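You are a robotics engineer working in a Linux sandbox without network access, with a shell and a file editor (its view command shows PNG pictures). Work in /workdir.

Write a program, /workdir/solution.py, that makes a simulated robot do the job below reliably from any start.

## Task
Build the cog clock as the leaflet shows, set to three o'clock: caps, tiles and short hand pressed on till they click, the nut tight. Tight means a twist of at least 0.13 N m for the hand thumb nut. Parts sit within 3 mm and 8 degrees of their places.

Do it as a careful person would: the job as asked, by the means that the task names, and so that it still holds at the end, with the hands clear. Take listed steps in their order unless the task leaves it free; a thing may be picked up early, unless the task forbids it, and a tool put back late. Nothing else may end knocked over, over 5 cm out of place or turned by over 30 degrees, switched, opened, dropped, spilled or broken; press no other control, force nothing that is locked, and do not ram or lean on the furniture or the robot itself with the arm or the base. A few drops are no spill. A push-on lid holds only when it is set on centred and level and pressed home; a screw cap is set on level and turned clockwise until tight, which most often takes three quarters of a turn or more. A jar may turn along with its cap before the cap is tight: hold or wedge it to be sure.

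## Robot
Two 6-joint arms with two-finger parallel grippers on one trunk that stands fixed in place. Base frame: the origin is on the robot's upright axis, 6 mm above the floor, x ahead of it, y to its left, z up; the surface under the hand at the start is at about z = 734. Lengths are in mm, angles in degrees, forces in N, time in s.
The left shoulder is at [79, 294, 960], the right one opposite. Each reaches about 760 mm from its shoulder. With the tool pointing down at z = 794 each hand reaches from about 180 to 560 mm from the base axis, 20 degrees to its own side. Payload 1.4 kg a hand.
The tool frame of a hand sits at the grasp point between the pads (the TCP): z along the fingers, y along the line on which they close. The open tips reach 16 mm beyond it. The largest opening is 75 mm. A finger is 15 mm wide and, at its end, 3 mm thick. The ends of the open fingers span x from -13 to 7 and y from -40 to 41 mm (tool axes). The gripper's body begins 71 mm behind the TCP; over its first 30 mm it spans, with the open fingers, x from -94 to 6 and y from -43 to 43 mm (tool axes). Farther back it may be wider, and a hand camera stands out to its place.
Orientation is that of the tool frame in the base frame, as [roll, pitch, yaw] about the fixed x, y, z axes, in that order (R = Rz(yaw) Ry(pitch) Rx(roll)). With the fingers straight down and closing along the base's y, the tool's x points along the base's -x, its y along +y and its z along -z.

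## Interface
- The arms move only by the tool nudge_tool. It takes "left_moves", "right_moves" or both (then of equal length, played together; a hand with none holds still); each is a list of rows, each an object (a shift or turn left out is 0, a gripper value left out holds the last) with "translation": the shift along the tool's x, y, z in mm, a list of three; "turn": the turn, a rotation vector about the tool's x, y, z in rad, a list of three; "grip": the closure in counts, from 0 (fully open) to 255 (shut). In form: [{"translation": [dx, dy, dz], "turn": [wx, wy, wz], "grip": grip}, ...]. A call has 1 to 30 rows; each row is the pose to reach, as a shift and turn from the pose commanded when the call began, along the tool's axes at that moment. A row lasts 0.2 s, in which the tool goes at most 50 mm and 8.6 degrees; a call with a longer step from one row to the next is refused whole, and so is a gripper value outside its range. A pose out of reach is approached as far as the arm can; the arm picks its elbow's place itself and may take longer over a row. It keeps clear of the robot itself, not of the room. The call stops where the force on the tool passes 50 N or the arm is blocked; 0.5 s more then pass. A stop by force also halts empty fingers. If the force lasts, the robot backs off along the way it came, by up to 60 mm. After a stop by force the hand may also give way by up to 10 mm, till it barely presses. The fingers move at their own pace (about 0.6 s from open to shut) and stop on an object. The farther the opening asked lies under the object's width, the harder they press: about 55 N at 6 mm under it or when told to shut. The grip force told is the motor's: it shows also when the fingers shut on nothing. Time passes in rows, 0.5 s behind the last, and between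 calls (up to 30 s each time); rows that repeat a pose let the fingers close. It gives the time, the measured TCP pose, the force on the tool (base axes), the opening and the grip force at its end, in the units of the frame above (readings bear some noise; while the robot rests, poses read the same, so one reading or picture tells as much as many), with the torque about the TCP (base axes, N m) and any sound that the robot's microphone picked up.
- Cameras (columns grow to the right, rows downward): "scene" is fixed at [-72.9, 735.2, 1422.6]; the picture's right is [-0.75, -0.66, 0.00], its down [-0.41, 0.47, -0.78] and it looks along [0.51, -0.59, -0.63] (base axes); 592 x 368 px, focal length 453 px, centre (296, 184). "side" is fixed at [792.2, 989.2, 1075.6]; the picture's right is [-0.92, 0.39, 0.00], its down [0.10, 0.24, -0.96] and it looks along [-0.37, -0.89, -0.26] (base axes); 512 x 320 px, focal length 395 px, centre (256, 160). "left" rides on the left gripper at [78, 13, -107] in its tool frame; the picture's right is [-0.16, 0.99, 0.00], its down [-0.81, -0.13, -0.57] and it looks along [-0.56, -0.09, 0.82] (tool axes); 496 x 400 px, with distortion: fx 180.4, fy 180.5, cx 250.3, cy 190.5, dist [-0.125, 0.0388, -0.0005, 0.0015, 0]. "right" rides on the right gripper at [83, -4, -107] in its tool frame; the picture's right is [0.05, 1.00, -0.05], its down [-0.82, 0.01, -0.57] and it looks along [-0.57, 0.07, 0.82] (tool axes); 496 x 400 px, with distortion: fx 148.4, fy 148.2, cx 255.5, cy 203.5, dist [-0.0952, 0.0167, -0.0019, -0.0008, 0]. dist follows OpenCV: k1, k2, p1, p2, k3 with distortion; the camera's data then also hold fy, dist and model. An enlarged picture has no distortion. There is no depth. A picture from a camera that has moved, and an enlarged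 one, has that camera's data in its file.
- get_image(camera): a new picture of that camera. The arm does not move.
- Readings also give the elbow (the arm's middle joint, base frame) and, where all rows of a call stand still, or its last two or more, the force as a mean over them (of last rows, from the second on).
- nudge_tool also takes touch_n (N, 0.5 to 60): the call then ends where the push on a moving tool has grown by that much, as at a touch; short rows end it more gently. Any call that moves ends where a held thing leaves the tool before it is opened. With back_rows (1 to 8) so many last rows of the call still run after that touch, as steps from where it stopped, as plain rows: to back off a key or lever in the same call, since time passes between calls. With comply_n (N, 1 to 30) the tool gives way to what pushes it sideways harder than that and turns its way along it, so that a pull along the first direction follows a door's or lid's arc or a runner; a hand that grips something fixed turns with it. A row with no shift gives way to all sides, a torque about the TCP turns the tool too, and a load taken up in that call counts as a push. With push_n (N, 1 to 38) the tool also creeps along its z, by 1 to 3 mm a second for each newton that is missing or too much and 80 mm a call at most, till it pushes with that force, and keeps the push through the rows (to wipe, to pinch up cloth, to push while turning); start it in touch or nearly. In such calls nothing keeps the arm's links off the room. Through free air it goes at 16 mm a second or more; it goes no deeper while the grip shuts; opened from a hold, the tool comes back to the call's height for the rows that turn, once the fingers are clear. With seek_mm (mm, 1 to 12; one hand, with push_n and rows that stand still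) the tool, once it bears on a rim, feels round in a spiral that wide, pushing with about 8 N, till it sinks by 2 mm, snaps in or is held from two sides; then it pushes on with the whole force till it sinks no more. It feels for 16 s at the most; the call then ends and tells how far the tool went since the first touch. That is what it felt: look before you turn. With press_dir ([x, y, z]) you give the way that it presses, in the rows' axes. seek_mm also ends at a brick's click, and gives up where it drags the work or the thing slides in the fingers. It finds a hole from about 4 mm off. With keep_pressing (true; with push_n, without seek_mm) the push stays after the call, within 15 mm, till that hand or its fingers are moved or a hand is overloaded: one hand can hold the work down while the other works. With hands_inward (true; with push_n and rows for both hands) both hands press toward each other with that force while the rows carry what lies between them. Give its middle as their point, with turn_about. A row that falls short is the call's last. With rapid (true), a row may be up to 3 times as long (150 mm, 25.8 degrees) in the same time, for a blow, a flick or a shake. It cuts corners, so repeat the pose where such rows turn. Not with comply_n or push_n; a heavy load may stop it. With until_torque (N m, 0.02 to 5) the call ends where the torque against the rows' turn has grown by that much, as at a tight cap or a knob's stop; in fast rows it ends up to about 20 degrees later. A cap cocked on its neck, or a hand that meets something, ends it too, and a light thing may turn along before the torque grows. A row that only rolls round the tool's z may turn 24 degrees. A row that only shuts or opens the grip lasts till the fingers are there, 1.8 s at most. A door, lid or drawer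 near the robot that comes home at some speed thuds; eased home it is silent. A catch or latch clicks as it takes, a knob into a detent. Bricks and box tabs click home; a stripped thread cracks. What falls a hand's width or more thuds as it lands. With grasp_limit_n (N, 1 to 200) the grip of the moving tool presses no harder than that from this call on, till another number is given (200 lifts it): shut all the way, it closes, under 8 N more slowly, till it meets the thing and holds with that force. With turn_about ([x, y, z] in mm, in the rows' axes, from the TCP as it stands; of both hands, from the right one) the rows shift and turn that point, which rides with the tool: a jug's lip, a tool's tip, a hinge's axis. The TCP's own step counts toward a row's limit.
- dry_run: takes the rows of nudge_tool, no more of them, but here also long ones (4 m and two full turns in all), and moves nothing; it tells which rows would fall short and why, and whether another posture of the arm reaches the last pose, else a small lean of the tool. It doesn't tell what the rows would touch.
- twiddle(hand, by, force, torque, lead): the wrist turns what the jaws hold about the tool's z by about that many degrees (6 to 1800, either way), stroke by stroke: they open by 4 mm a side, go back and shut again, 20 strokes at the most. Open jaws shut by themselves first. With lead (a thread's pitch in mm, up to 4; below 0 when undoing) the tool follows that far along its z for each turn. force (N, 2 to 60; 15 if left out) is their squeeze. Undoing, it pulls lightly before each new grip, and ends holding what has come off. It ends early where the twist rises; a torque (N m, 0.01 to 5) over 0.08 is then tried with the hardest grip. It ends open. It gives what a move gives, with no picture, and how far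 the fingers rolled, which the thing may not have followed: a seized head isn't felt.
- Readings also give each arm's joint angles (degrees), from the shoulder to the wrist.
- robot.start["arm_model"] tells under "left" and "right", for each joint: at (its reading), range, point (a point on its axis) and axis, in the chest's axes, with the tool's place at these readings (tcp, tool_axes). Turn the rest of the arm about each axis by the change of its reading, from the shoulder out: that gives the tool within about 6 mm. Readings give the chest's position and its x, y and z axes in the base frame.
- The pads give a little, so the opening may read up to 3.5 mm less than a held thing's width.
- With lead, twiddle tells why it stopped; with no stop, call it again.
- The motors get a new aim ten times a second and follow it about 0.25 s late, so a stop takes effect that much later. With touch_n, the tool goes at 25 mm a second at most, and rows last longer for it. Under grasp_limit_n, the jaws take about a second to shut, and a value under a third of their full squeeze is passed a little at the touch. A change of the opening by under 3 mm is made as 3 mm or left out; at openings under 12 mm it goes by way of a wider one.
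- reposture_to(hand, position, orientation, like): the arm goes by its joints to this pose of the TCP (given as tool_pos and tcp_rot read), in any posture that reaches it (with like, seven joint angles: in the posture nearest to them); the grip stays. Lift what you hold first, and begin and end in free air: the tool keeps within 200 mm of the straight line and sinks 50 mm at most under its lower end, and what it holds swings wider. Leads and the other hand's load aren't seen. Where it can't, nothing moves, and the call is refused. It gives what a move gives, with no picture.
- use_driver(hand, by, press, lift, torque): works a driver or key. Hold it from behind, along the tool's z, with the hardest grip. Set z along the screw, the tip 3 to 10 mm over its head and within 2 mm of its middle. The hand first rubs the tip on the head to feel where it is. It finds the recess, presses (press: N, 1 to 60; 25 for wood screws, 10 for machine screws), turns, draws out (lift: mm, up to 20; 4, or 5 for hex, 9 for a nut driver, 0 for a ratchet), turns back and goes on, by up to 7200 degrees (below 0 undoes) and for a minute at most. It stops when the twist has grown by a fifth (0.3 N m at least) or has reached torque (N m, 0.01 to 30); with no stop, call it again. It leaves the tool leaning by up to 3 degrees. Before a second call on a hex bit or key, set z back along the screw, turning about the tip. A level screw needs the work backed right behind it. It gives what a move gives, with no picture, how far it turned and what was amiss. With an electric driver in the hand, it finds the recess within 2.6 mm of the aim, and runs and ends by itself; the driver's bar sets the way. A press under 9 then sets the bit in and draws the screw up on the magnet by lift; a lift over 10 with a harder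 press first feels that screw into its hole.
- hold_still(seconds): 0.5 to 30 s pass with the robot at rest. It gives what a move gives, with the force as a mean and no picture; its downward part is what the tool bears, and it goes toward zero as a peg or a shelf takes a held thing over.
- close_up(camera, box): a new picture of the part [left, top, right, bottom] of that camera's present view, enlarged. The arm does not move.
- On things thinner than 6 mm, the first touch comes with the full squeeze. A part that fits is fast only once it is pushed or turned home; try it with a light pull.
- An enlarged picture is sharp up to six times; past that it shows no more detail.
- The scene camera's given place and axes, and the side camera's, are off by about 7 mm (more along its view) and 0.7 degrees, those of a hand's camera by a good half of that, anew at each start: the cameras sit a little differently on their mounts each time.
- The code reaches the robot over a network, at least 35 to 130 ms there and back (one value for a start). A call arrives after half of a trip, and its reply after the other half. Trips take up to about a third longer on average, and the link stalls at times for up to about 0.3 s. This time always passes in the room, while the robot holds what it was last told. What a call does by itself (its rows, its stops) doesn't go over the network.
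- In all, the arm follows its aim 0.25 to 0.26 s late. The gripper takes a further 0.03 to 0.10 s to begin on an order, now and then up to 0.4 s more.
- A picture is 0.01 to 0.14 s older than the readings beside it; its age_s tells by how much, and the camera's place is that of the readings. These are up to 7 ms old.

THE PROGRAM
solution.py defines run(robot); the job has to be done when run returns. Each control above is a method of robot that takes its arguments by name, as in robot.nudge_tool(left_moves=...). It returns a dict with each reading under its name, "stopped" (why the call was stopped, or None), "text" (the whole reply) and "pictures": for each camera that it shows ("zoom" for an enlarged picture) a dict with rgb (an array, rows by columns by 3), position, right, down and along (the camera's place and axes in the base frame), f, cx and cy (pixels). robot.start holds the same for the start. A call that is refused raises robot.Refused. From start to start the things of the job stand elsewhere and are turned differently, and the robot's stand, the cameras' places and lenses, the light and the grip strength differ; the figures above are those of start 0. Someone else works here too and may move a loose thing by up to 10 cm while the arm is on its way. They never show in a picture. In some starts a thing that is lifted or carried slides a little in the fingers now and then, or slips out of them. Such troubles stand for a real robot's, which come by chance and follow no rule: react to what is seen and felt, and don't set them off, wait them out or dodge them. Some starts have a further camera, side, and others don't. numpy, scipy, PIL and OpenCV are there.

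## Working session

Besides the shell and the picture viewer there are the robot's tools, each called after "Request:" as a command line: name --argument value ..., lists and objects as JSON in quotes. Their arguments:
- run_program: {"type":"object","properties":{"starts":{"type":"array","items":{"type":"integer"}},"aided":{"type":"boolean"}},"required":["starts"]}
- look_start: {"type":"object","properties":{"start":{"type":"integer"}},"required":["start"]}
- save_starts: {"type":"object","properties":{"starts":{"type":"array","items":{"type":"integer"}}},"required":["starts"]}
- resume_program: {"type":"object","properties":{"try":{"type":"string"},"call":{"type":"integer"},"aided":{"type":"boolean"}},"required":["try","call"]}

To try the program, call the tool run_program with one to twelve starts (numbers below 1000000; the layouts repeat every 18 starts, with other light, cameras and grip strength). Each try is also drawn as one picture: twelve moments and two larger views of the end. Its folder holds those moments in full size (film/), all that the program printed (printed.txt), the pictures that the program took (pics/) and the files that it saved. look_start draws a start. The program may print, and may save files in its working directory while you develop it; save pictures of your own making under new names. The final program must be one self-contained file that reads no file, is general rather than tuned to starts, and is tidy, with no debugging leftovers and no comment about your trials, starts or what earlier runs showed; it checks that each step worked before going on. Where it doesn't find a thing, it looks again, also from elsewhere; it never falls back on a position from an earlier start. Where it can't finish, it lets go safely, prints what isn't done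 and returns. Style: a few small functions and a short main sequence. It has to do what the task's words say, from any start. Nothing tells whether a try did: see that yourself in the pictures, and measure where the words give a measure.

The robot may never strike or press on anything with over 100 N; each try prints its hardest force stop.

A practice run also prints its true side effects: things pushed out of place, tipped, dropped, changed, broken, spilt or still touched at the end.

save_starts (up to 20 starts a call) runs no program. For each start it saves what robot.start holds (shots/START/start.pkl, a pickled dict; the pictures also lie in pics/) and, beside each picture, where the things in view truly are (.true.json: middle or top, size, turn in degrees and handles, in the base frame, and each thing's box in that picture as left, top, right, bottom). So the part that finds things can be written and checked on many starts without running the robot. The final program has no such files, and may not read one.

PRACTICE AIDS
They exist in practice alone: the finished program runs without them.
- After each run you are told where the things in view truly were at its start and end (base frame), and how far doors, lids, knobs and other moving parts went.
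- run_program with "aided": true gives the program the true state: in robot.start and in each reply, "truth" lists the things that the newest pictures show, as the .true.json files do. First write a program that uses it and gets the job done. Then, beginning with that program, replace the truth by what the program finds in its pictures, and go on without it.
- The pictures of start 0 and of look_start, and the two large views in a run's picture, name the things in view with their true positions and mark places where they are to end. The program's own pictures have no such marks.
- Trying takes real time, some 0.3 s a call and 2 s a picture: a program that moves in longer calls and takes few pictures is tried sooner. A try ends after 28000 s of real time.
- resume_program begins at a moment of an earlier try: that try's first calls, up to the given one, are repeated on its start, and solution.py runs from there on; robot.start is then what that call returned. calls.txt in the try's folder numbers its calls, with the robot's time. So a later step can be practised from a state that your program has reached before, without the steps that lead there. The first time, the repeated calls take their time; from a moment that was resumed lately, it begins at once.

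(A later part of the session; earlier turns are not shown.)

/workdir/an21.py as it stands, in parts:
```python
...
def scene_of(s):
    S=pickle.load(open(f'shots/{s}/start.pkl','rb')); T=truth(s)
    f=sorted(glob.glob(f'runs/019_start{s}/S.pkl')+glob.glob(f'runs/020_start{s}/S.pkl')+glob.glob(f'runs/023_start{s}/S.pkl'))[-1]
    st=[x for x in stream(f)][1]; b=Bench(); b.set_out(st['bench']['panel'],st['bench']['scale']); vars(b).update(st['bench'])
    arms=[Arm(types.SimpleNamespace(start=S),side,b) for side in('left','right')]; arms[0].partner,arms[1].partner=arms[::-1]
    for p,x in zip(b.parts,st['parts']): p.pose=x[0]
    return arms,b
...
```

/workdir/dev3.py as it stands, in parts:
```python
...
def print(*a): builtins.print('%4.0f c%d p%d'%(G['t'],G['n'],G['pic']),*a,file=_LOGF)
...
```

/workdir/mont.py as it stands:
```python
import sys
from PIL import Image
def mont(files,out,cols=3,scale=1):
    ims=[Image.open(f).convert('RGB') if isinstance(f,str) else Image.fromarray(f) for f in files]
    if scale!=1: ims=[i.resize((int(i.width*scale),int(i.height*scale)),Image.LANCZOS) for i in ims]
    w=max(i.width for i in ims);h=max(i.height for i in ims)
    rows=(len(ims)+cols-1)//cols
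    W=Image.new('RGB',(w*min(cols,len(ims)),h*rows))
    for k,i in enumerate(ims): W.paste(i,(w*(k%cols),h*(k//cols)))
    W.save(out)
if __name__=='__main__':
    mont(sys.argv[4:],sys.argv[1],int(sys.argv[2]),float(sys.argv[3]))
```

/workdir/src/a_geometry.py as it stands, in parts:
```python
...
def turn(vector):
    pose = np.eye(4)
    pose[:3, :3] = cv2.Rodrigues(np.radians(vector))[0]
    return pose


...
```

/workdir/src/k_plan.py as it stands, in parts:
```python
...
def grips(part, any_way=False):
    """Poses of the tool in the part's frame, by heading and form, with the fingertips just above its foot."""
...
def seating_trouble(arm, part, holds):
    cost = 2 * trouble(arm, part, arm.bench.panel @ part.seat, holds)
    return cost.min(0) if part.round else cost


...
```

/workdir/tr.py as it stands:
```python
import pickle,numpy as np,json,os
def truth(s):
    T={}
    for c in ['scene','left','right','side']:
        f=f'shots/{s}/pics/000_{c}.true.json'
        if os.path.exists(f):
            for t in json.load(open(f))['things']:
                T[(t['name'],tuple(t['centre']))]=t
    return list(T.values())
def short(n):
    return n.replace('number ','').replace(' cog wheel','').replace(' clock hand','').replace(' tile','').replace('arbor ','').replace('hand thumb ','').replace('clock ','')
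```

```bash
cd /workdir && cat src/e_linkage.py src/f_hand.py src/g_bench.py src/i_calibrate.py src/j_find.py
```

```text
# ---------------------------------------------------------------- the arms

DOWN = np.diag([-1., 1, -1, 1])


def tool_attitude(heading, lean=0):
    """Fingers down, the camera on the side away from the heading; lean tips the fingers along the heading."""
    return turn(heading * Z) @ turn(-lean * Y) @ DOWN


class Linkage:
    """Forward and inverse kinematics of an arm's six joints."""

    HOME = np.array([0., 0, 90, 90, 90, 0])

    def __init__(self, model, chest):
        used = [0, 1, 3, 4, 5, 6]
        self.low, self.high = np.array(model["range"])[used].T
        self.zero, self.axes = np.array(model["at"])[used], unit(np.array(model["axis"])[used])
        self.points = np.array(model["point"])[used] + chest
        attitude = Rotation.from_matrix(np.transpose(model["tool_axes"])).as_matrix()
        self.tool = at(np.add(model["tcp"], chest), attitude)
        links = self.links(self.HOME)
        self.points = np.array([apply(link, point) for link, point in zip(links, self.points)])
        self.axes = np.array([link[:3, :3] @ axis for link, axis in zip(links, self.axes)]).round()
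        self.tool, self.zero = links[-1] @ self.tool, self.HOME
        self.wrist = np.r_[self.points[5, :2], self.points[4, 2], 1]

    def links(self, angles):
        turns = [shift(point) @ turn(axis * change) @ shift(-point)
                 for point, axis, change in zip(self.points, self.axes, angles - self.zero)]
        return list(itertools.accumulate(turns, np.matmul))

    def forward(self, angles):
        return self.links(angles)[-1] @ self.tool

    def levers(self, angles, point):
        """How far a point of the hand moves along each axis (columns) for a radian of each joint (rows)."""
        return np.array([np.cross(link[:3, :3] @ axis, point - apply(link, origin))
                         for link, origin, axis in zip(self.links(angles), self.points, self.axes)])

    def heading(self, point):
        x, y = point[:2] - self.points[0, :2]
        return np.degrees(np.arctan2(y, x))

    def solve(self, poses):
        """Joint angles for a stack of tool poses, and the degrees left to the nearest limit (< 0: out of reach)."""
        base, shoulder, elbow, pitch = self.points[:4]
        change = poses @ inverse(self.tool)
        wrist = (change @ self.wrist)[:, :3] - base
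        out = norm(wrist[:, :2])
        heading = np.arctan2(wrist[:, 1], wrist[:, 0]) - (self.wrist[1] - base[1]) / out
        attitude = Rotation.from_rotvec(np.outer(-heading, Z)) * Rotation.from_matrix(change[:, :3, :3])
        slope, sway, roll = attitude.as_euler("YXZ").T

        def planar(vector):
            return vector[0] - 1j * vector[2]

        upper, fore, hand = planar(elbow - shoulder), planar(pitch - elbow), planar(self.wrist[:3] - pitch)
        span = out - 1j * wrist[:, 2] - planar(shoulder - base) - hand * np.exp(1j * slope)
        cosine = (abs(span) ** 2 - abs(upper) ** 2 - abs(fore) ** 2) / (2 * abs(upper * fore))
        bend = np.arccos(np.clip(cosine, -1, 1))
        fold = bend - np.angle(fore / upper)
        lift = np.angle(span / (upper + fore * np.exp(1j * fold)))
        angles = self.HOME + self.axes.sum(1) * np.degrees(np.c_[heading, lift, fold, slope - lift - fold, sway, roll])
        stretch = np.where(cosine < 1, np.degrees(bend) - 8, -8 - 100 * (cosine - 1))
        return angles, np.minimum(np.minimum(angles - self.low, self.high - angles).min(1), stretch)

    def angles(self, pose):
        return self.solve(pose[None])[0][0]


# ---------------------------------------------------------------- the gripper, in its tool frame

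WIDEST, FINGERTIP = 75, 16
PLAY = 12  # how much wider than a part the jaws stand when they come for it or leave it
FINGER = [(-71, -94, 6, 20), (-55, -94, 6, 20), (-45, -58, 6, 20), (-35, -41, 6, 16.8), (-12.6, -26.4, 6, 7.45),
          (14.5, -8.8, 6, 2.54), (16, -7.86, 4.5, 1.54)]  # sections: z, from x, to x, thickness


def finger_sections(opening, side):
    inner = opening / 2 + .2
    return [(np.array([(back, inner), (front, inner), (front, inner + thick), (back, inner + min(thick, 5))])[::side]
             * [1, side], z) for z, back, front, thick in FINGER]


def fingers_shape(opening):
    edges = np.vstack([loft(finger_sections(opening, side)[3:]) for side in (1, -1)])
    edges[:, 12] = OUTLINE
    return Shape([edges[edges[:, 2] > -34]])


def block(low, high):
    (x0, y0, z0), (x1, y1, z1) = low, high
    return np.array([(x, y, z) for z in (z0, z1) for x, y in ((x0, y0), (x1, y0), (x1, y1), (x0, y1))], float)


def gripper_blocks(opening):
    """The fingers and their housing, as blocks of eight corners."""
    rings = [[np.c_[polygon, [z] * 4] for polygon, z in finger_sections(opening, side)] for side in (1, -1)]
    return [np.vstack(pair) for finger in rings for pair in zip(finger, finger[1:])] + [
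        block((-94, -45, -130), (6, 45, -71))]


def skin(corners, step):
    """Points all over the faces of a block."""
    cube = corners[[0, 1, 3, 2, 4, 5, 7, 6]].reshape(2, 2, 2, 3)
    shares = [np.linspace([1, 0], [0, 1], int(norm(np.diff(cube, axis=k)).max() / step) + 2) for k in range(3)]
    points = np.einsum("ai,bj,ck,ijkn->abcn", *shares, cube)
    return points[np.pad(np.zeros(np.subtract(points.shape[:3], 2), bool), 1, constant_values=True)]


def hand_points(opening, mount):
    camera = apply(mount, block((-15, -15, -33), (15, 15, 0)))
    rod, wrist = block((0, -8, -128), (85, 8, -112)), block((-84, -40, -280), (-4, 40, -130))
    return np.vstack([skin(corners, 4 if corners[:, 2].min() > -40 else 9)
                      for corners in gripper_blocks(opening) + [camera, rod]] + [skin(wrist, 25)])


# ---------------------------------------------------------------- what stands on the bench

NOMINAL_PANEL = panel_shape()
WARMTH = {"teal": -.5, "silver": 0, "copper": .8, "blue": -.5, "red": .8, "gold": .7,
          "cap": .8, "tile": .12, "short": .1, "long": .1, "nut": .65}


class Part:
    """A piece of the kit. Its frame lies at the foot of its hole; pose is None while its place is not known."""

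    def __init__(self, name, kind, shape, seat, pin_top, sides, height, scale):
        self.name, self.kind, self.shape = name, kind, shape.scaled(scale)
        self.seat, self.pin = at(seat[:3, 3] * scale, seat), (pin_top - seat[2, 3]) * scale
        self.sides, self.middle = np.multiply(sides, scale), height * scale / 2 * Z
        self.collar = {"cog": 4.3, "cap": 3, "tile": 3.3}.get(kind, 2.1)  # the fingertips' height over its foot
        self.points = np.vstack([self.shape.edges[::2, :3], self.shape.edges[1::4, :3] * [1, 1, 0]])
        self.radius, self.warmth = norm(self.points[:, :2]).max(), WARMTH[name.split()[0]]
        self.hub = self.shape.turned_part(21 if kind == "cog" else 10) if kind in ("cog", "hand") else None
        self.round = kind in ("cog", "cap", "nut")
        self.poor_closing = {"hand": X, "tile": unit(np.cross(Z, seat[:3, 3]))}.get(kind, 0 * X)
        self.clicks = kind in ("cap", "tile") or name == "short hand"
        self.pose, self.trust, self.last_seen, self.done = None, 0, None, False
        self.proud = 0  # how far above its seat it was last seen
        self.missed = []  # poses of the tool in which the fingers shut on nothing

    def lose(self, pose):
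        self.pose, self.trust, self.last_seen, self.done = None, 0, apply(pose, self.middle), False


def kit(scale):
    """The parts in the leaflet's order, with the sides and heights between which the fingers can take them."""
    cogs = [("teal", 6, 16, 6, 28), ("silver", 2, 24, 4, 27.5), ("copper", 10, 20, 5, 29),
            ("blue", 4, 22, 5, 27), ("red", 8, 14, 3, 26.5), ("gold", 12, 18, 6, 29)]
    tiles = [("IX", 9, 27), ("VI", 6, 24), ("III", 3, 21), ("XII", 12, 30)]
    rows = [(f"{colour} cog", "cog", cog_shape(*form), on_dial(hour, 50, 1 if hour % 4 else 14),
             11 if hour % 4 else 32, (18, 18), 12) for colour, hour, *form in cogs]
    rows += [(f"cap at {hour}", "cap", cap_shape(), on_dial(hour, 50, 26), 32, (16, 16), 11) for hour in (4, 8, 12)]
    rows += [(f"tile {numeral}", "tile", tile_shape(numeral, length), on_dial(hour, 98), 6, (length, 18), 10)
             for numeral, hour, length in tiles]
    rows += [("short hand", "hand", hand_shape(60.3, 36.2, 7, 9, circle(4.9)), shift(0, 0, 40), 65, (18, 18), 9),
             ("long hand", "hand", hand_shape(86.3, 62.2, 5, 8, rounded_box(8, 5.54, .01)),
              shift(0, 0, 49) @ turn(90 * Z), 65, (18, 18), 8),
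             ("nut", "nut", nut_shape(), shift(0, 0, 57), 65, (17, 17), 10)]
    return [Part(*row, scale) for row in rows]


class Bench:
    """The panel's pose, the parts, and a map of how high things stand."""

    CELL, CORNER, CELLS = 1.5, np.array([140, -560]), (520, 820)

    def __init__(self):
        self.panel, self.scale, self.shape, self.parts = None, 1., NOMINAL_PANEL, []
        self.mat_pose, self.mat = None, np.array([[-370., -160], [370, 150]])
        self.clicked = False  # whether the part being put on has been heard to click

    def set_out(self, panel, scale):
        self.panel, self.scale, self.mat_pose = panel, scale, panel @ shift(-FACE_HEIGHT * scale * Z)
        self.shape, self.parts = NOMINAL_PANEL.scaled(scale), kit(scale)

    def move_panel(self, pose):
        self.panel = pose
        for part in self.parts:
            if part.done:
                part.pose = pose @ part.seat

    def cells(self, points):
        return np.clip((points[..., :2] - self.CORNER) / self.CELL, 0, np.subtract(self.CELLS, 1)).round().astype(int)

    def local(self, points):
        return (points[..., :2] - self.mat_pose[:2, 3]) @ self.mat_pose[:2, :2]

    def inset(self, points):
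        """How far the points lie within the mat's edge."""
        local = self.local(points)
        return np.minimum(local - self.mat[0], self.mat[1] - local).min(-1)

    def ground(self, points):
        return self.mat_pose[2, 3] - MAT_THICKNESS * (self.inset(points) < 0)

    def dial(self):
        """The panel's shape with the caps, as far as the parts on it leave it in sight."""
        built = [part for part in self.parts if part.done]
        posts = [(*apply(part.seat, (x, y, 0))[:2], radius, foot + part.seat[2, 3], top + part.seat[2, 3])
                 for part in built for x, y, radius, foot, top in part.shape.posts]
        caps = [moved(part.shape.edges, part.seat) for part in built if part.kind == "cap"]
        return Shape([self.shape.edges] + caps, self.shape.posts + posts)

    def unhidden(self, view, shape, pose):
        """The shape without the edges that the clock hides from the camera, and the share that is left."""
        local, eye = inverse(self.panel) @ pose, apply(inverse(self.panel), view.pose[:3, 3])
        posts = [np.add(post, (0, 0, 1.5, 0, 1.5)) for post in self.dial().posts if norm(post[:2] - local[:2, 3]) > 14]
        rest = Shape([shape.edges[~behind(apply(local, shape.edges[:, :3]), eye, posts)]], shape.posts)
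        return rest, len(view.edges(rest, pose)[0]) / max(len(view.edges(shape, pose)[0]), 1)

    def relief(self, margin, without=None):
        """Heights over a grid of the bench, with the leaflet and the robot's shelf, all widened by the margin."""
        if self.panel is None:
            return np.zeros(self.CELLS, np.float32)
        places = np.moveaxis(np.indices(self.CELLS), 0, -1) * self.CELL + self.CORNER
        heights = np.float32(self.ground(places) + np.clip((self.local(places)[..., 1] - 240) * 2.4, 0, 300))
        heights[places[..., 0] < 170] = 895
        for thing, pose in [(self, self.panel)] + [(part, part.pose) for part in self.parts if part is not without]:
            posts = thing.shape.posts + [(0, 0, PANEL_RADIUS * self.scale, 0, 0)] * (thing is self)
            for x, y, radius, foot, top in posts if pose is not None else []:
                ends = apply(pose, [(x, y, foot), (x, y, top)])
                (i, j), (k, m) = self.cells(ends.mean(0) + [[-radius - 2], [radius + 2]])
                inside = norm(places[i:k, j:m] - ends.mean(0)[:2]) < radius + .5
                summit = ends[:, 2].max() + radius * norm(pose[:2, 2])
                heights[i:k, j:m] = np.maximum(heights[i:k, j:m], inside * summit)
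        width, widen = 2 * round(abs(margin) / self.CELL) + 1, cv2.dilate if margin > 0 else cv2.erode
        return widen(heights, cv2.getStructuringElement(cv2.MORPH_ELLIPSE, (width, width)))

    def headroom(self, relief, points, poses):
        """For each of the poses, the least height of the points over the relief."""
        if len(poses) > 100:
            return np.concatenate([self.headroom(relief, points, half) for half in np.array_split(poses, 2)])
        placed = np.float32(points) @ np.float32(poses[:, :3, :3].transpose(0, 2, 1)) + poses[:, None, :3, 3]
        cells = self.cells(placed)
        return (placed[..., 2] - relief[cells[..., 0], cells[..., 1]]).min(1)


# ---------------------------------------------------------------- finding the panel and the arms' errors

def sight_panel(view, guess, turns):
    """The panel at its nominal size, fitted to a picture from a rough guess, or None."""
    for span in (50, 12):
        guess = fit_rim(view, guess, 114, span)
    quality, pose = match(view, NOMINAL_PANEL, [guess @ turn(by * Z) for by in turns], 6, grain=1.5)
    return pose if quality > .35 else None


def darkest_disc(view, height):
    places = np.dstack([*np.mgrid[150:800:5, -400:500:5], np.full((130, 180), height)])
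    pixels = view.project(places)
    seen, light = np.float32(sample(view.clear, pixels)), np.log(sample(view.smooth, pixels).mean(2) + 30)
    radius = norm(np.dstack(np.mgrid[-170:171:5, -170:171:5]))
    inside, around = (cv2.filter2D(seen * light, -1, zone) / (cv2.filter2D(seen, -1, zone) + 1)
                      for zone in np.float32([radius < 105, abs(radius - 150) < 15]))
    return places.reshape(-1, 3)[(seen * (places[..., 0] > 330) * (around - inside)).argmax()]


def find_panel(arm):
    """Looks for a dark disc from one place after another."""
    for spot in np.array([(400, 100), (380, 260), (340, -30), (450, 180)]):
        arm.travel(at((*spot, 970), tool_attitude(arm.linkage.heading(spot), 15)))
        centre = darkest_disc(arm.look(apply(arm.pose, (0, 0, 200)), 300), 777)
        pose = sight_panel(arm.look(centre, 190), at(centre, turn(-90 * Z)), range(-30, 31, 2))
        if pose is not None:
            return level(pose)
    raise Setback("the clock panel is nowhere to be seen")


def spread(arm, poses, count):
    """Some of the poses, as unlike each other in their joint angles as can be."""
    angles = arm.linkage.solve(poses)[0] * [3, 1, 1, 1, 2, .5]
    chosen = [0]
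    while len(chosen) < count:
        chosen.append(norm(angles[:, None] - angles[chosen]).min(1).argmax())
    return poses[sorted(chosen, key=lambda index: angles[index, 5])]


def find_fingers(arm):
    """Sets the camera's place on the hand by where it sees the fingertips."""
    view = arm.look(apply(arm.pose, 2 * Z), 48)
    view.pose, view.clear[3:-3, 3:-3] = arm.bracket, 1
    guesses = [shift(depth * arm.bracket[:3, 2]) for depth in range(-12, 13, 3)]
    quality, pose = match(view, fingers_shape(arm.jaws), guesses, 12, doubt=(.3, .3, 6), grain=.5)
    return quality, inverse(pose) @ arm.bracket


def gather_sightings(arm, bench):
    """Pairs of joint readings and the camera's pose over the panel; the best view of the fingers sets the mount."""
    sightings, mounts = [], []
    poses = np.concatenate([arm.viewpoints(bench.panel[:3, 3], distance)[:50] for distance in (250, 350)])
    for pose in spread(arm, poses, 8):
        arm.travel(pose, jaws=55)
        view = arm.look(bench.panel[:3, 3], 175)
        panel = sight_panel(view, bench.panel, range(-14, 15, 2))
        if len(mounts) < 3:
            mounts.append(find_fingers(arm))
        if panel is not None:
            sightings.append((arm.linkage.angles(view.pose @ inverse(arm.mount)), inverse(panel) @ view.pose))
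    if len(sightings) < 4:
        raise Setback(f"the {arm.side} camera does not make out the panel")
    arm.mount = max(mounts, key=lambda hit: hit[0])[1]
    return sightings


def calibrate(arms, bench):
    """Finds the joints' offsets, the cameras' mounts and the panel's pose and size that explain all sightings."""
    bench.set_out(find_panel(arms[0]), 1.)
    sightings = [gather_sightings(arm, bench) for arm in arms]

    def unpack(x):
        panel = shift(x[:3]) @ bench.panel @ turn(x[3] * Z)
        return panel, .96 + x[4], [(own[:6], turn(own[6:]) @ arm.mount) for arm, own in zip(arms, x[5:].reshape(2, 9))]

    def misfit(x):
        panel, scale, errors = unpack(x)
        rows = [x / np.r_[50, 50, 50, 20, .04, np.tile([1, 1, 1, 3, 3, 3, .4, .4, .4], 2)]]
        for arm, (offsets, mount), pairs in zip(arms, errors, sightings):
            for angles, camera in pairs:
                seen = panel @ at(camera[:3, 3] * scale, camera) @ inverse(mount)
                error = inverse(arm.linkage.forward(angles + offsets)) @ seen
                rows += [error[:3, 3] / .8, turn_of(error) / .25]
        return np.concatenate(rows)

    panel, scale, errors = unpack(least_squares(misfit, np.zeros(23), loss="soft_l1", x_scale="jac").x)
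    bench.set_out(panel, scale)
    for arm, (offsets, mount) in zip(arms, errors):
        arm.offsets, arm.mount = offsets, mount



# ---------------------------------------------------------------- finding the parts

SURE = .32  # the least merit of a match that is believed


def attitudes(part, thorough):
    """Ways in which the part may lie; a cog's or a hand's turn about its own axis is found later."""
    spins = SPINS[::9] if part.kind == "tile" else SPINS[:1]
    if not thorough:
        return spins
    if part.hub:
        return [*spins] + [spin @ turn(by * X) for by in (11, 24) for spin in SPINS[::20]]
    if part.kind == "tile":
        tips = [turn(by * axis) for axis in (X, Y) for by in (-90, -50, -25, 25, 50, 90)] + [turn(180 * X)]
    else:
        tips = [turn(by * X) for by in (30, 60, 90, 135, 180)[:3 if part.kind == "nut" else 5]]
    return [*spins] + [spin @ tip for tip in tips for spin in SPINS[::9]]


def rate(view, part, quality, pose):
    """A match, marked down where the colour is off or the part would not lie flat: (merit, pose, part)."""
    off_colour = max(abs(view.warmth(apply(pose, part.middle)) - part.warmth) - .3, 0)
    return quality - .6 * off_colour - .07 * (tilt(pose) > 6), pose, part


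def recognise(view, part, spot, thorough):
    guesses = [at(spot, attitude) @ shift(-part.middle) for attitude in attitudes(part, thorough)]
    if part.hub:
        hubs = [match(view, part.hub, [guess], 30, (1, 1, 6), tries=1 if thorough else 2)[1] for guess in guesses]
        guesses = [view.spin(part.shape, hub) for hub in hubs]
    doubt, tries = ((8, 8, 10), 6) if thorough else ((.7, 8, 10), 1 if part.hub else 3)
    return rate(view, part, *match(view, part.shape, guesses, 2 if part.hub else 22, doubt, .7, tries))


def identify(view, bench, spot, thorough, expected=()):
    """Takes note of the loose part that lies at a point, unless a better match for it is known elsewhere."""
    loose = sorted((part for part in bench.parts[::-1] if not part.done), key=lambda part: -part.trust)
    loose = {part.name.split(" at ")[0]: part for part in loose}.values()
    eye = view.pose[:3, 3]
    taken = [apply(part.pose, part.middle) - eye for part in bench.parts if part.pose is not None]

    def free(hit):
        ray = unit(apply(hit[1], hit[2].middle) - eye)
        return all(norm(np.cross(ray, place)) > 11 for place in taken)

    def best_of(hits):
        return max(filter(free, hits), key=lambda hit: hit[0] + .12 * bool(hit[2].hub), default=(0, None, None))

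    hits = [*expected] + [recognise(view, part, spot, False) for part in loose]
    merit, _, likeliest = best_of(hits)
    hits += [recognise(view, part, spot, True) for part in loose
             if merit < .5 and (thorough and part.pose is None or part is likeliest and merit > .2)]
    merit, pose, part = best_of(hits)
    if merit > SURE and merit + len(expected) > part.trust:
        part.pose, part.trust = pose, merit + len(expected)


def busy_spots(view, centre, radius):
    """Pixels where edges of many directions meet, unlike wood grain and straight borders; the nearest first."""
    steps = np.arange(-radius, radius)
    places = centre + steps[:, None, None] * X + steps[:, None] * Y
    pixels = view.project(places)
    colour = cv2.GaussianBlur(np.log(sample(view.image, pixels) + 20), (0, 0), 1)
    slopes = np.gradient(colour, axis=0) + 1j * np.gradient(colour, axis=1)
    doubled = (slopes ** 2).sum(2) * cv2.erode(sample(view.clear, pixels), np.ones((9, 9)))
    doubled = np.dstack([doubled.real, doubled.imag]) / (abs(doubled)[..., None] + .1 ** 2)
    business = cv2.GaussianBlur(norm(doubled), (0, 0), 7) - norm(cv2.GaussianBlur(doubled, (0, 0), 7))
    peaks = (business == cv2.dilate(business, np.ones((31, 31)))) & (business > .05) & (norm(places - centre) < radius)
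    return pixels[peaks][np.argsort(norm(places[peaks] - centre))]


def find_mat(views, bench):
    """Sets the mat's edges by the lighter border that runs along them."""
    for side, axis in np.ndindex(2, 2):
        outward = np.arange(*((280, 440), (122, 200))[axis])
        local = ((2 * side - 1) * outward[:, None] * (X, Y)[axis]
                 + np.linspace(-1, 1, 70)[:, None, None] * (130 * Y, 330 * X)[axis])
        points, rise = apply(bench.mat_pose, local), np.zeros(len(outward) - 4)
        for view in views:
            pixels = view.project(points)
            light = np.log(sample(view.smooth, pixels).mean(2) + 10)
            seen = sample(view.clear, pixels).all(1) & (norm(points - view.pose[:3, 3]) < 450).all(1)
            rise += np.clip(light[seen, 4:] - light[seen, :-4], -.15, .15).sum(0)
        first = (rise >= rise.max() / 2).argmax()
        bench.mat[side, axis] = (2 * side - 1) * (outward[first + rise[first:first + 7].argmax()] + 2 + MAT_BORDER)


def scan(arms, centre, wanted, effort):
    """Looks down on a stretch of the bench for the wanted parts; with more effort, from a less usual side."""
    arm = min(arms, key=lambda arm: norm(centre - arm.linkage.points[0]))
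    bench, poses = arm.bench, arm.viewpoints(centre, 290)
    if len(poses) == 0:
        return []
    arm.travel(poses[min(25 * (effort // 2), len(poses) - 1)], jaws=0)
    wide = arm.look(centre, 200)
    for pixel in busy_spots(wide, centre + 5 * Z, 160):
        spot, above = (wide.on_level(pixel, pose[2, 3] + 5) for pose in (bench.mat_pose, bench.panel))
        on_panel = norm(above - bench.panel[:3, 3]) < PANEL_RADIUS
        spot, (x, y) = above if on_panel else spot, abs(bench.local(spot))
        known = [wide.project(apply(part.pose, part.points)) for part in bench.parts
                 if part.pose is not None and not part.done]
        if all(part.pose is not None for part in wanted):
            break
        if on_panel and all(part.last_seen is None for part in wanted):
            continue
        if x < 520 and y < 230 + 20 * effort and all(norm(pixels - pixel).min() > 7 for pixels in known):
            identify(arm.look(spot, 75), bench, spot, effort > 0)
    return [wide]


def stretches(bench):
    """The middles of stretches that cover the bench, in a line from its right to its left."""
    return apply(bench.mat_pose, [(x, y * (-1) ** column * (1 if x else 1.4), 0)
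                                  for column, x in enumerate((330, 170, 0, -170, -330)) for y in (-115, 115)])


def survey(arms, bench):
    find_mat([view for centre in stretches(bench) for view in scan(arms, centre, bench.parts, 0)], bench)


def search(arms, part):
    """Looks for a part where it was last seen, and then everywhere."""
    bench, centres = arms[0].bench, list(stretches(arms[0].bench))
    if part.last_seen is not None:
        near = np.r_[part.last_seen[:2], bench.mat_pose[2, 3]]
        centres = sorted([near] + centres, key=lambda centre: norm(centre - near))
    for effort, centre in itertools.product((1, 2), centres):
        scan(arms, centre, [part], effort)
        if part.pose is not None:
            return
    raise Setback(f"the {part.name} is nowhere to be seen")
```

```bash
cd /workdir && cat dev3.py; cat mk.sh lg.sh ed.py; cat an25.py; ls; ls tries | tail -5
```

```text
# ---- development harness (not part of the final file): logs to log.txt, pictures to D.pkl (stream), states to S.pkl
import pickle,time,traceback,os,builtins,sys,functools
cv2.setNumThreads(1)
np.set_printoptions(suppress=True,linewidth=170,precision=1)
START=int(os.getcwd().split('start')[-1]); _LOGF=open('log.txt','w',buffering=1); _DF=open('D.pkl','wb'); _SF=open('S.pkl','wb')
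T0=time.time(); G=dict(n=0,t=0,pic=-1,rt=0.,arms=[],q=0)
def print(*a): builtins.print('%4.0f c%d p%d'%(G['t'],G['n'],G['pic']),*a,file=_LOGF)
def pv(T): return np.r_[T[:3,3],turn_of(T)]
def extra(t): return ' | '.join(l for l in t.split('\n') if l and not l.startswith(('left_','right_','chest','time','left joints','right joints','stops so far')) and 'joints allow' not in l)
class Counting:
    def __init__(s,r): s._r=r; s.start=r.start; s.Refused=r.Refused
    def __getattr__(s,n):
        f=getattr(s._r,n)
        def g(**k):
            t=time.time()
            if t-T0>M.get('LIMIT',3600): raise TimeoutError
            try: r=f(**k)
            finally: G['n']+=1; G['rt']+=time.time()-t
            G['t']=r.get('time') or G['t']; e=extra(r['text'])
            if e and (n!='close_up' or 'heard' in e): print('   !',n,e[:200])
            return r
        return g
def wrap(owner,name):
    def deco(after):
        f=owner[name] if isinstance(owner,dict) else getattr(owner,name)
        def g(*a,**k): return after(f,*a,**k)
        owner.__setitem__(name,g) if isinstance(owner,dict) else setattr(owner,name,g)
    return deco
M=globals()
@wrap(Arm,'__init__')
def _(f,s,*a): f(s,*a); G['arms'].append(s)
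@wrap(Arm,'look')
def _(f,s,centre,radius):
    v=f(s,centre,radius); G['pic']+=1
    pickle.dump(dict(tag=sys._getframe(2).f_code.co_name,side=s.side,rgb=v.image.astype(np.uint8),f=v.focal,cx=v.centre[0]+.5,cy=v.centre[1]+.5,pose=v.pose,clear=np.packbits(v.clear),centre=np.array(centre),radius=radius,t=G['t'],tool=s.pose,opening=s.opening,hold=s.hold,part=s.part and s.part.name,panel=s.bench.panel,scale=s.bench.scale,n=G['n'],done=[p.done for p in s.bench.parts]),_DF); _DF.flush()
    return v
@wrap(M,'match')
def _(f,*a,**k): r=f(*a,**k); G['q']=r[0]; G['P']=r[1]; G.setdefault('qs',[]).append(r); return r
def snap(tag):
    arms=G['arms']; b=arms[0].bench
    pickle.dump(dict(tag=tag,n=G['n'],pic=G['pic'],bench={k:v for k,v in vars(b).items() if k not in('parts','shape')},arms=[{**{k:v for k,v in vars(a).items() if k in('offsets','mount','bracket','order','jaws','order_known','parked','hold','clicked')},'part':a.part and b.parts.index(a.part)} for a in arms],parts=[(p.pose,p.trust,p.last_seen,p.done) for p in b.parts]),_SF); _SF.flush()
def where(p): b=G['arms'][0].bench; return '%s z%+.1f tilt %.0f'%(p.pose[:2,3].round(),apply(p.pose,p.points)[:,2].min()-b.mat_pose[2,3],tilt(p.pose))
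@wrap(M,'calibrate')
def _(f,arms,b): f(arms,b); print('calibrated',pv(b.panel),'%.3f'%b.scale,*[a.offsets for a in arms]); snap('survey')
@wrap(M,'survey')
def _(f,arms,b): f(arms,b); print('surveyed',b.mat.ravel(),'missing',[p.name for p in b.parts if p.pose is None])
@wrap(M,'search')
def _(f,arms,p): print(' search',p.name,p.last_seen); f(arms,p)
@wrap(M,'rate')
def _(f,*a): r=f(*a); G.setdefault('hits',[]).append(r); return r
@wrap(M,'identify')
def _(f,v,b,spot,*a,**k):
    old=[p.pose for p in b.parts]; f(v,b,spot,*a,**k); G['qs']=[]
    top=' '.join('%s %.2f'%(h[2].name,h[0]) for h in sorted(G['hits'],key=lambda h:-h[0])[:2])
    new=[p for p,o in zip(b.parts,old) if p.pose is not o]
    print('  id' if new else '  no',*[p.name+' '+where(p) for p in new] or [spot.round()],'(',top,')'); G['hits']=[]
@wrap(M,'build_in')
def _(f,arms,p): p.done or (snap(p.name),print('PART',p.name)); return f(arms,p)
@wrap(M,'choose_grip')
def _(f,arms,p,d):
    a,g,direct=r=f(arms,p,d); T=p.pose@g; print(' plan',a.side,'lean %.0f/%.0f j4 %.0f'%(180-tilt(g),180-tilt(T),a.linkage.angles(T)[2]),'direct' if direct else 'STAGED','cost %.1f'%trouble(a,p,p.pose,g[None])[0]); return r
@wrap(Arm,'creep')
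def _(f,s,P):
    e=lambda:apply(s.pose,16*Z)-apply(P,16*Z); e0=e(); n=G['n']; f(s,P); 'p0' in G or print('  creep',e0,G['n']-n,e(),'F',s.force)
@wrap(M,'sight_held')
def _(f,a):
    h=a.hold; G['qs']=[]
    try: return f(a)
    finally:
        d=np.r_[a.hold[:3,3]-h[:3,3],turn_of(a.hold@inverse(h))]; G['qh']=G['qs'][0][0] if G['qs'] else 0
        if sys._getframe(2).f_code.co_name=='pick' or abs(d).max()>1.5 or G['qh']<.2: print('  held',*['%.2f'%q for q,_ in G['qs']],'vis %.1f'%G.get('vis',1),'open',G.get('soft'),'%s/%s'%(a.opening,a.reply[a.side+'_gripper_force']),d)
@wrap(M,'track_panel')
def _(f,a,*v):
    old=a.bench.panel
    try: G['pan']=f(a,*v); return G['pan']
    finally:
        d=pv(inverse(old)@a.bench.panel)[[0,1,5]]
        if G['q']<.28 or abs(d).max()>4: print('  panel %.2f'%G['q'],d)
@wrap(M,'sight_seat')
def _(f,a,seat): r=f(a,seat); print('  seat %.2f %.2f'%(G['qh'],G['q']),pv(inverse(r[0])@a.pose@a.hold),'F',a.force); return r
@wrap(M,'choose_seat')
def _(f,a): r=f(a); print('  seatcost %.1f j4 %.0f'%(r[1],a.linkage.angles(a.bench.panel@r[0]@inverse(a.hold))[2])); return r
@wrap(M,'set_down')
def _(f,arms,a): p=a.part; f(arms,a); print(' set down',p.name,p.last_seen)
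@wrap(M,'press')
def _(f,a,h): G['F']=[]; f(a,h); print('  press',G.pop('F')[:-1],'clicked' if a.bench.clicked else 'NO CLICK')
@wrap(M,'choose_prop')
def _(f,a,T):
    r=f(a,T); print('  prop',None if r is None else '%s lean %.0f dist %.0f'%(apply(inverse(a.bench.panel)@r,16*Z).round(),180-tilt(r),norm(r[:3,3]-T[:3,3]))); return r
@wrap(M,'ready_stroke')
def _(f,a,*x):
    if G.pop('rs',None): print('  MISS',G['rs0'])
    n=G['n']; s=f(a,*x); G['rs']=G['rs0']='r%.1f n%d %s'%(x[-1],G['n']-n,apply(a.pose-s[0],16*Z)); return s
@wrap(Arm,'grip')
def _(f,a,j,**k):
    f(a,j,**k)
    if j==0 and k: G['soft']='%s/%s'%(a.opening,a.reply[a.side+'_gripper_force'])
@wrap(Bench,'unhidden')
def _(f,*a): r=f(*a); G['vis']=r[1]; return r
@wrap(M,'sight_seated')
def _(f,a,p,P):
    q,e=f(a,p,P)
    try: return q,e
    finally: print('  confirm %.2f'%q,e[:3,3],'tilt %.0f'%tilt(e),'' if p.round else 'yaw %.1f'%turn_of(e)[2])
@wrap(M,'tighten')
def _(f,arms,p): snap('tighten'); G['p0']=arms[0].bench.panel; f(arms,p); t=100*np.array(G['tw']); print('TIGHT',len(t),'base %.0f sd %.1f'%(np.median(t),t[:50].std()),*np.round(t[-12:]-np.median(t)).astype(int),'panel',pv(inverse(G['p0'])@arms[0].bench.panel)[[0,1,5]])
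@wrap(M,'turn_nut')
def _(f,a,s,tw):
    G['tw']=tw; n=len(tw); G['Z']=[]; z=apply(a.pose,16*Z)[2]; o=a.opening; r=f(a,s,tw); print('  stroke',np.round(100*np.array(tw[n:])).astype(int),'T' if r else '','o%.1f dz%.0f'%(o,max(G.pop('Z')[:-2])-z),G.pop('rs'),pv(inverse(G['p0'])@a.bench.panel)[[0,1,5]]); return r
@wrap(Arm,'play')
def _(f,s,poses,*a,**k):
    f(s,poses,*a,**k)
    if 'Z' in G: G['Z'].append(apply(s.pose,16*Z)[2])
    if 'F' in G: G['F'].append(round(norm(s.force)))
_run=run
def run(robot):
    t=time.time()
    try: (M.get('main') or _run)(Counting(robot))
    except Exception: print(traceback.format_exc()[-1200:])
    b=G['arms'][0].bench; snap('end')
    print('END real %.0f s, in calls %.0f, cpu %.0f'%(time.time()-t,G['rt'],time.process_time()),'rss',__import__('resource').getrusage(0).ru_maxrss//1000,'panel moved',pv(inverse(b.mat_pose)@b.panel)[[0,1,5]])
def stream(path):
    with open(path,'rb') as f:
        while f.peek(1): yield pickle.load(f)
def restore(robot,run,tag):
    S=[s for s in stream(f'/workdir/runs/{run:03d}_start{START}/S.pkl') if s['tag']==tag][0]; now=robot.start; robot.start=pickle.load(open(f'/workdir/shots/{START}/start.pkl','rb'))
    b=Bench(); arms=[Arm(robot,s,b) for s in ('left','right')]; arms[0].partner,arms[1].partner=arms[::-1]
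    b.set_out(S['bench']['panel'],S['bench']['scale']); vars(b).update(S['bench'])
    for a,x in zip(arms,S['arms']): a.note(now); vars(a).update(x); a.part=None if x['part'] is None else b.parts[x['part']]
    for p,x in zip(b.parts,S['parts']): p.pose,p.trust,p.last_seen,p.done=x
    G['n']=S['n']; return arms,b
def peek(robot,cam,centre,radius,name):
    c=robot.start['pictures'].get(cam)
    if c is None: return
    l=apply(inverse(camera_pose(c)),centre); u=l[:2]/l[2]*c['f']+[c['cx'],c['cy']]; r=radius/l[2]*c['f']*np.array([1,.7])
    cv2.imwrite(name,robot.close_up(camera=cam,box=np.r_[u-r,u+r].round().tolist())['pictures']['zoom']['rgb'][...,::-1])
#!/bin/bash
cd /workdir; cat src/*.py dev3.py "$@" > solution.py
python - <<'P'
import ast,builtins,symtable,glob
src=''.join(open(f).read() for f in sorted(glob.glob('/workdir/src/*.py'))); ast.parse(open('/workdir/solution.py').read())
top=symtable.symtable(src,'s','exec'); known={s.get_name() for s in top.get_symbols() if s.is_assigned() or s.is_imported()}|set(dir(builtins))
def walk(t):
    for s in t.get_symbols():
        if s.is_global() and s.get_name() not in known: print('UNDEFINED',s.get_name(),'in',t.get_name())
        if t.get_type()=='function' and s.is_local() and not s.is_referenced() and s.get_name() not in('_','self','.0') and src.count(s.get_name())<2: print('unused',s.get_name(),t.get_name())
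    for c in t.get_children(): walk(c)
walk(top)
for i,l in enumerate(src.split('\n')):
    if len(l)>120: print('LONG',i+1,l[:60])
print(src.count('\n'),'lines')
P
#!/bin/bash
# lg.sh run [width] [max lines] : anomalies only
for d in /workdir/runs/$(printf %03d $1)_start*; do echo "== ${d##*_}"; grep -E "Trying|Not done|No click|NO CLICK|search|TIGHT|END|Error|withdraw|missing \['|   ! " $d/log.txt | grep -v "heard: snap$" | cut -c1-${2:-150} | awk -v m=${3:-8} '{a[NR]=$0} END{for(i=1;i<=NR;i++) if(i<=m-2||i>NR-2) print a[i]; else if(i==m-1) print "   ... " NR-m " more"}'; done
def sub(f,a,b,n=1):
    p='/workdir/'+(f if '.' in f else __import__('glob').glob('/workdir/src/%s_*.py'%f)[0][9:]); s=open(p).read()
    assert s.count(a)==n,(f,a,s.count(a)); open(p,'w').write(s.replace(a,b))
def redef(f,name,text):
    import re,glob
    p=glob.glob('/workdir/src/%s_*.py'%f)[0]; s=open(p).read()
    m=re.search(r'^( *)def %s\(.*\n(?:\1 .*\n|\n(?=\n*\1 ))*'%name,s,re.M); assert m,name
    open(p,'w').write(s[:m.start()]+text.lstrip('\n')+s[m.end():])
from lib import *
from multiprocessing import Pool
def hd(h): g=inverse(h); return (np.degrees(np.arctan2(g[1,1],g[0,1]))-90+180)%360-180
def one(f):
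    out=[];last=None
    for d in stream(f):
        if d['tag']=='sight_held' and d['part']:
            if last is None: out.append([d['part'],hd(d['hold']),0,0,d['opening']/d['scale'],d])
            out[-1][2]=hd(d['hold']); out[-1][3]+=1; last=1
        elif not d['part']: last=None
    res=[]
    for name,h0,h1,n,o,d in out:
        if 'hand' not in name: 
            if n>2: res.append((name,h0,h1,0,o))
            continue
        part=[p for p in kit(d['scale']) if p.name==name][0]; v=view_of(d); H=d['tool']@d['hold']
        sh=Shape([part.shape.edges[norm(part.shape.edges[:,:2])<20]],part.shape.posts)
        q,P=max((match(v,sh,[H@turn(by*Z)],4,(1,4,1),grain=.35,tries=1) for by in range(-24,25,4)),key=lambda h:h[0])
        res.append((name,h0,hd(inverse(d['tool'])@P),q,o))
    return res
if __name__=='__main__':
    R=sum(Pool(4).map(one,glob.glob('runs/02[39]_start*/D.pkl')+glob.glob('runs/031_start*/D.pkl')),[])
    for k in ('short','long'):
        print(k,' '.join('%.0f>%.0f(%.1f)'%(a,b,o) for n,a,b,q,o in sorted(R,key=lambda r:r[1]) if n.startswith(k)))
        print(' q',np.percentile([q for n,a,b,q,o in R if n.startswith(k)],[0,5,25,50]))
    for k in ('cog','cap','nut','hand'): print(k,np.percentile([o for n,a,b,q,o in R if k in n],[0,2,50,98,100]))
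an1.pkl
an1.py
an10.py
an11.py
an12.py
an13.py
an14.py
an15.py
an16.py
an17.py
an18.py
an19.py
an2.py
an20.py
an21.py
an22.py
an23.py
an24.py
an25.py
an2left.pkl
an2right.pkl
an3.py
an4.py
an5.py
an6.py
an7.py
an8.py
an9.py
ba0.pkl
ba0.py
base0.py
cal.py
cal_finger.py
cal_panel.py
cal_parts.py
cal_parts2.py
cal_parts3.py
dev1.py
dev2.py
dev3.py
e28.py
e29.py
e30.py
ed.py
lg.sh
lib.py
mk.sh
mont.py
off.py
pics
runs
sh.py
sh2.py
sh3.py
shots
solution.py
src
src_019
src_020
src_023
start0
t1.py
t2.py
t20.py
t21.py
t22.py
t23.py
t3.py
t4.py
t5.py
t6.py
t7.py
t8.py
t9.py
tr.py
vls: cannot access 'tries': No such file or directory
```

```bash
cd /workdir && cat an21.py; cat lib.py; cat t23.py; nproc; time python an25.py
```

```text
from lib import *
import sys,types
def scene_of(s):
    S=pickle.load(open(f'shots/{s}/start.pkl','rb')); T=truth(s)
    f=sorted(glob.glob(f'runs/019_start{s}/S.pkl')+glob.glob(f'runs/020_start{s}/S.pkl')+glob.glob(f'runs/023_start{s}/S.pkl'))[-1]
    st=[x for x in stream(f)][1]; b=Bench(); b.set_out(st['bench']['panel'],st['bench']['scale']); vars(b).update(st['bench'])
    arms=[Arm(types.SimpleNamespace(start=S),side,b) for side in('left','right')]; arms[0].partner,arms[1].partner=arms[::-1]
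    for p,x in zip(b.parts,st['parts']): p.pose=x[0]
    return arms,b
if __name__=='__main__':
  for s in map(int,sys.argv[1:]):
    arms,b=scene_of(s); out=[]
    for p in b.parts:
        if p.pose is not None:
            pts=apply(p.pose,p.points); rest=shift(np.clip((b.ground(pts)-pts[:,2]).max(),0,6)*Z)@p.pose
            a,g,direct=choose_grip(arms,p,4); c=trouble(a,p,rest,g[None])[0]; st=strain(a,(rest@g)[None])[0]
            if c-st>1.3 or c>5: out.append(f'{p.name} {p.pose[:2,3].round()} in{b.inset(p.pose[:3,3]):.0f} {a.side[0]} lean{180-tilt(g):.0f} {st:.1f}+{c-st:.1f}')
        p.pose,p.done=b.panel@p.seat,True
    print(s,'; '.join(out),flush=True)
import glob
for _f in sorted(glob.glob('/workdir/src/*.py')): exec(compile(open(_f).read(),_f,'exec'))
import pickle
from mont import mont
from tr import truth,short
np.set_printoptions(suppress=True,linewidth=170,precision=2)
def draw(v,items,k=1,text=''):
    im=cv2.resize(v.image.astype(np.uint8),None,fx=k,fy=k,interpolation=cv2.INTER_CUBIC)
    m=cv2.resize(v.clear,None,fx=k,fy=k,interpolation=cv2.INTER_NEAREST); im[(m>0)&(cv2.erode(m,np.ones((3,3)))==0)]=(255,0,255)
    for sh,T in items:
        for u in (v.edges(sh,T)[1]+.5)*k: im[int(u[1]):int(u[1])+1+(k>1),int(u[0]):int(u[0])+1+(k>1)]=(0,255,0)
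    cv2.putText(im,text,(4,16),0,.5,(255,255,0),1,cv2.LINE_AA)
    return im
def view_of(d):
    v=View(d,d['pose']); v.clear=np.unpackbits(d['clear'])[:v.clear.size].reshape(v.clear.shape); return v
def pv(T): return np.r_[T[:3,3],turn_of(T)]
def load(n,s='*'): return pickle.load(open(glob.glob(f'/workdir/runs/{n:03d}_start{s}/D.pkl')[0],'rb'))
def refit(obs,par,keys,reaches=(8,6,6,4,4,3,3,3,2,2,2)):
    """obs: list of [view, maker(par)->Shape, pose]; fits par[keys] and all poses"""
    for reach in reaches:
        m=len(keys); n=m+6*len(obs); H=np.diag([1.]*m+[.05]*(n-m)); b=np.zeros(n); st=[]
        for g,(v,mk,P) in enumerate(obs):
            sh=mk(par); off,w,sl=v.offsets(sh,P,reach); pts=v.edges(sh,P)[0]
            idx=norm(apply(P,sh.edges[:,:3])[None]-pts[:,None]).argmin(1); J=np.zeros((len(pts),n))
            for j,k in enumerate(keys):
                e2=mk({**par,k:par[k]+1e-5}).edges
                if len(e2)==len(sh.edges): J[:,j]=((e2-sh.edges)[idx,:3]@P[:3,:3].T*sl[:,3:]).sum(1)/1e-5
            J[:,m+6*g:][:,:6]=sl; H+=J.T@(J*w[:,None]); b+=J.T@(w*off); st.append(np.median(abs(off)))
        x=np.linalg.solve(H,b)
        for j,k in enumerate(keys): par[k]+=x[j]
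        for g,o in enumerate(obs): y=x[m+6*g:]; o[2]=at(o[2][:3,3]+y[3:6],turn(y[:3])@o[2])
    print({k:round(float(v),2) for k,v in par.items()},np.array(st)); return par
def stream(path):
    with open(path,'rb') as f:
        while f.peek(1):
            try: yield pickle.load(f)
            except Exception: return
def pics(n,s,I):
    got={}
    for i,d in enumerate(stream(f'/workdir/runs/{n:03d}_start{s}/D.pkl')):
        if i in I: got[i]=d
        if i>=max(I): break
    return [got[i] for i in I]
def crop(v,items,c,ppm=10,size=300,text=''):
    u0=v.project(c); k=v.depth(c)/v.focal*ppm
    A=np.c_[np.eye(2)*k,size/2-u0*k]; im=cv2.warpAffine((255*(v.image/255)**.7).astype(np.uint8),A,(size,size),flags=cv2.INTER_CUBIC)
    for (sh,P),col in zip(items,((0,255,0),(255,0,0),(0,255,255))):
        for u in v.edges(sh,P)[1]*k+A[:,2]: cv2.circle(im,tuple(map(int,u+.5)),int(ppm>5),col,-1)
    cv2.putText(im,text,(4,16),0,.5,(255,255,0),1,cv2.LINE_AA); return im
def main(robot):
    b=Bench(); arms=[Arm(robot,s,b) for s in ('left','right')]; arms[0].partner,arms[1].partner=arms[::-1]; a=arms[0]
    calibrate(arms,b); survey(arms,b)
    for p in [b.parts[i] for i in (0,6-3,9,13)]: build_in(arms,p)
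    for x,lean in ((530,30),(400,15)):
        P=shift(x,120,900)@tool_attitude(40,lean)@shift(0,0,-16); a.travel(P)
        for k in range(5):
            way=[shift(x,120,900)@tool_attitude(h,lean)@shift(0,0,-16) for h in range(40,-10,-8)]
            a.play(way+way[::-1]); a.creep(P)
2
short -180>-180(17.0) -180>-180(16.9) -165>-165(16.3) -165>-166(16.4) -164>-164(16.3) -90>-89(16.9) -89>-89(16.9) -45>-46(17.1) -30>-22(15.4) 1>0(17.1) 15>14(16.4) 16>22(15.4) 30>29(16.4) 30>24(15.7) 30>28(16.2) 60>45(16.9) 75>77(15.8) 75>64(16.1) 76>68(15.7) 90>95(16.6) 105>103(16.0) 105>109(15.4) 105>113(15.8) 105>114(16.2) 105>109(15.7) 120>124(16.4) 121>129(16.5) 134>134(16.9) 135>136(16.9) 150>151(16.3) 165>166(16.6) 165>166(16.7)
 q [0.21 0.22 0.34 0.41]
long -180>176(16.5) -165>-165(16.0) -104>-106(16.7) -75>-73(16.7) -30>-31(17.1) -30>-29(17.1) -30>-29(17.1) -30>-31(17.1) -29>-30(17.1) -15>-14(16.0) -15>-12(16.6) -15>-15(16.1) -0>0(16.5) 0>2(16.4) 0>6(17.7) 15>17(16.5) 30>31(16.3) 30>25(16.2) 30>29(16.9) 31>30(16.9) 45>39(16.2) 45>40(16.5) 45>46(16.6) 60>62(16.9) 60>61(17.0) 90>92(16.0) 90>89(17.0) 90>91(17.0) 90>88(16.9) 106>108(16.5) 106>87(16.9) 135>137(16.1) 150>136(17.0) 151>153(17.0)
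 q [0.28 0.31 0.35 0.39]
cog [15.44 15.53 16.38 17.07 17.08]
cap [14.4  14.43 14.76 15.04 15.17]
nut [15.12 15.14 15.59 16.14 16.2 ]
hand [15.43 15.44 16.49 17.08 17.73]
real	0m13.268s
user	0m22.001s
sys	0m2.728s
```

```bash
cd /workdir && cat > an26.py <<'E'
from an21 import *
import an21, lib
for s in range(18):
    try: arms,b=scene_of(s)
    except Exception as e: print(s,'none'); continue
    for p in b.parts[:13]: p.pose,p.done=b.panel@p.seat,True
    p=b.parts[13]; holds=grips(p)
    holds=np.array([turn(7.5*Z)@h for h in holds[1::3]])
    pc=p.poor_closing; p.poor_closing=0*X
    print(s,*[ '%s %s'%(a.side[0],seating_trouble(a,p,holds).min(1).round(1)) for a in arms])
E
python an26.py
```

```text
0 l [0.6 0.3 0.5 1.3 inf inf inf 1.5] r [inf inf 8.1 8.8 inf inf inf inf]
1 l [0.5 0.2 0.5 1.4 inf inf inf 1.4] r [inf inf 7.1 7.4 inf inf inf inf]
2 l [ 3.3  2.7  9.5  inf  inf  inf 11.4  inf] r [inf 3.5 1.7 3.  inf inf inf inf]
3 l [0.4 0.2 0.5 1.5 inf inf inf 1.2] r [ inf 16.9  2.9  2.9 18.5 21.7  inf  inf]
4 l [0.4 0.2 0.6 1.6 inf inf inf 1.2] r [3.4 2.2 0.6 0.5 1.7 2.7 inf inf]
5 l [0.4 0.3 0.8 2.  inf inf 4.3 1.1] r [2.5 0.9 0.3 0.3 0.9 2.8 inf inf]
6 l [0.6 0.3 0.5 1.4 inf inf inf 1.5] r [inf inf 4.5 4.4 inf inf inf inf]
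7 l [0.3 0.2 0.7 2.  inf inf 3.9 1. ] r [3.8 2.6 1.  1.  3.4 3.7 inf inf]
8 l [ 0.7  0.5  1.   2.5  inf  inf 14.7  2.4] r [ inf  9.   3.   4.1  inf 12.2  inf  inf]
9 l [0.3 0.2 0.7 1.9 inf inf 4.6 1. ] r [5.  2.9 1.  1.1 5.  4.4 inf inf]
10 l [0.5 0.3 0.8 1.8 inf inf 6.6 1.2] r [2.6 0.9 0.3 0.3 0.9 2.7 inf inf]
11 l [1.1 0.6 1.3 5.5 inf inf inf 5.8] r [inf inf 6.1 7.6 inf inf inf inf]
12 l [0.4 0.3 0.7 1.7 inf inf 9.  1.2] r [2.6 1.  0.4 0.4 1.  2.8 inf inf]
13 l [0.5 0.2 0.5 1.3 inf inf inf 1.4] r [inf inf 6.4 6.3 inf inf inf inf]
14 l [0.8 0.5 0.8 2.  inf inf inf 2. ] r [inf inf 7.3 8.  inf inf inf inf]
15 l [1.2 0.7 1.3 7.7 inf inf inf 8.4] r [ inf 14.3  3.9  4.2  inf 17.6  inf  inf]
16 l [0.4 0.3 0.7 1.7 inf inf 7.2 1.1] r [6.5 3.9 1.2 1.4 6.7 5.  inf inf]
17 l [0.5 0.2 0.5 1.4 inf inf inf 1.3] r [inf inf 5.8 6.5 inf inf inf inf]
```

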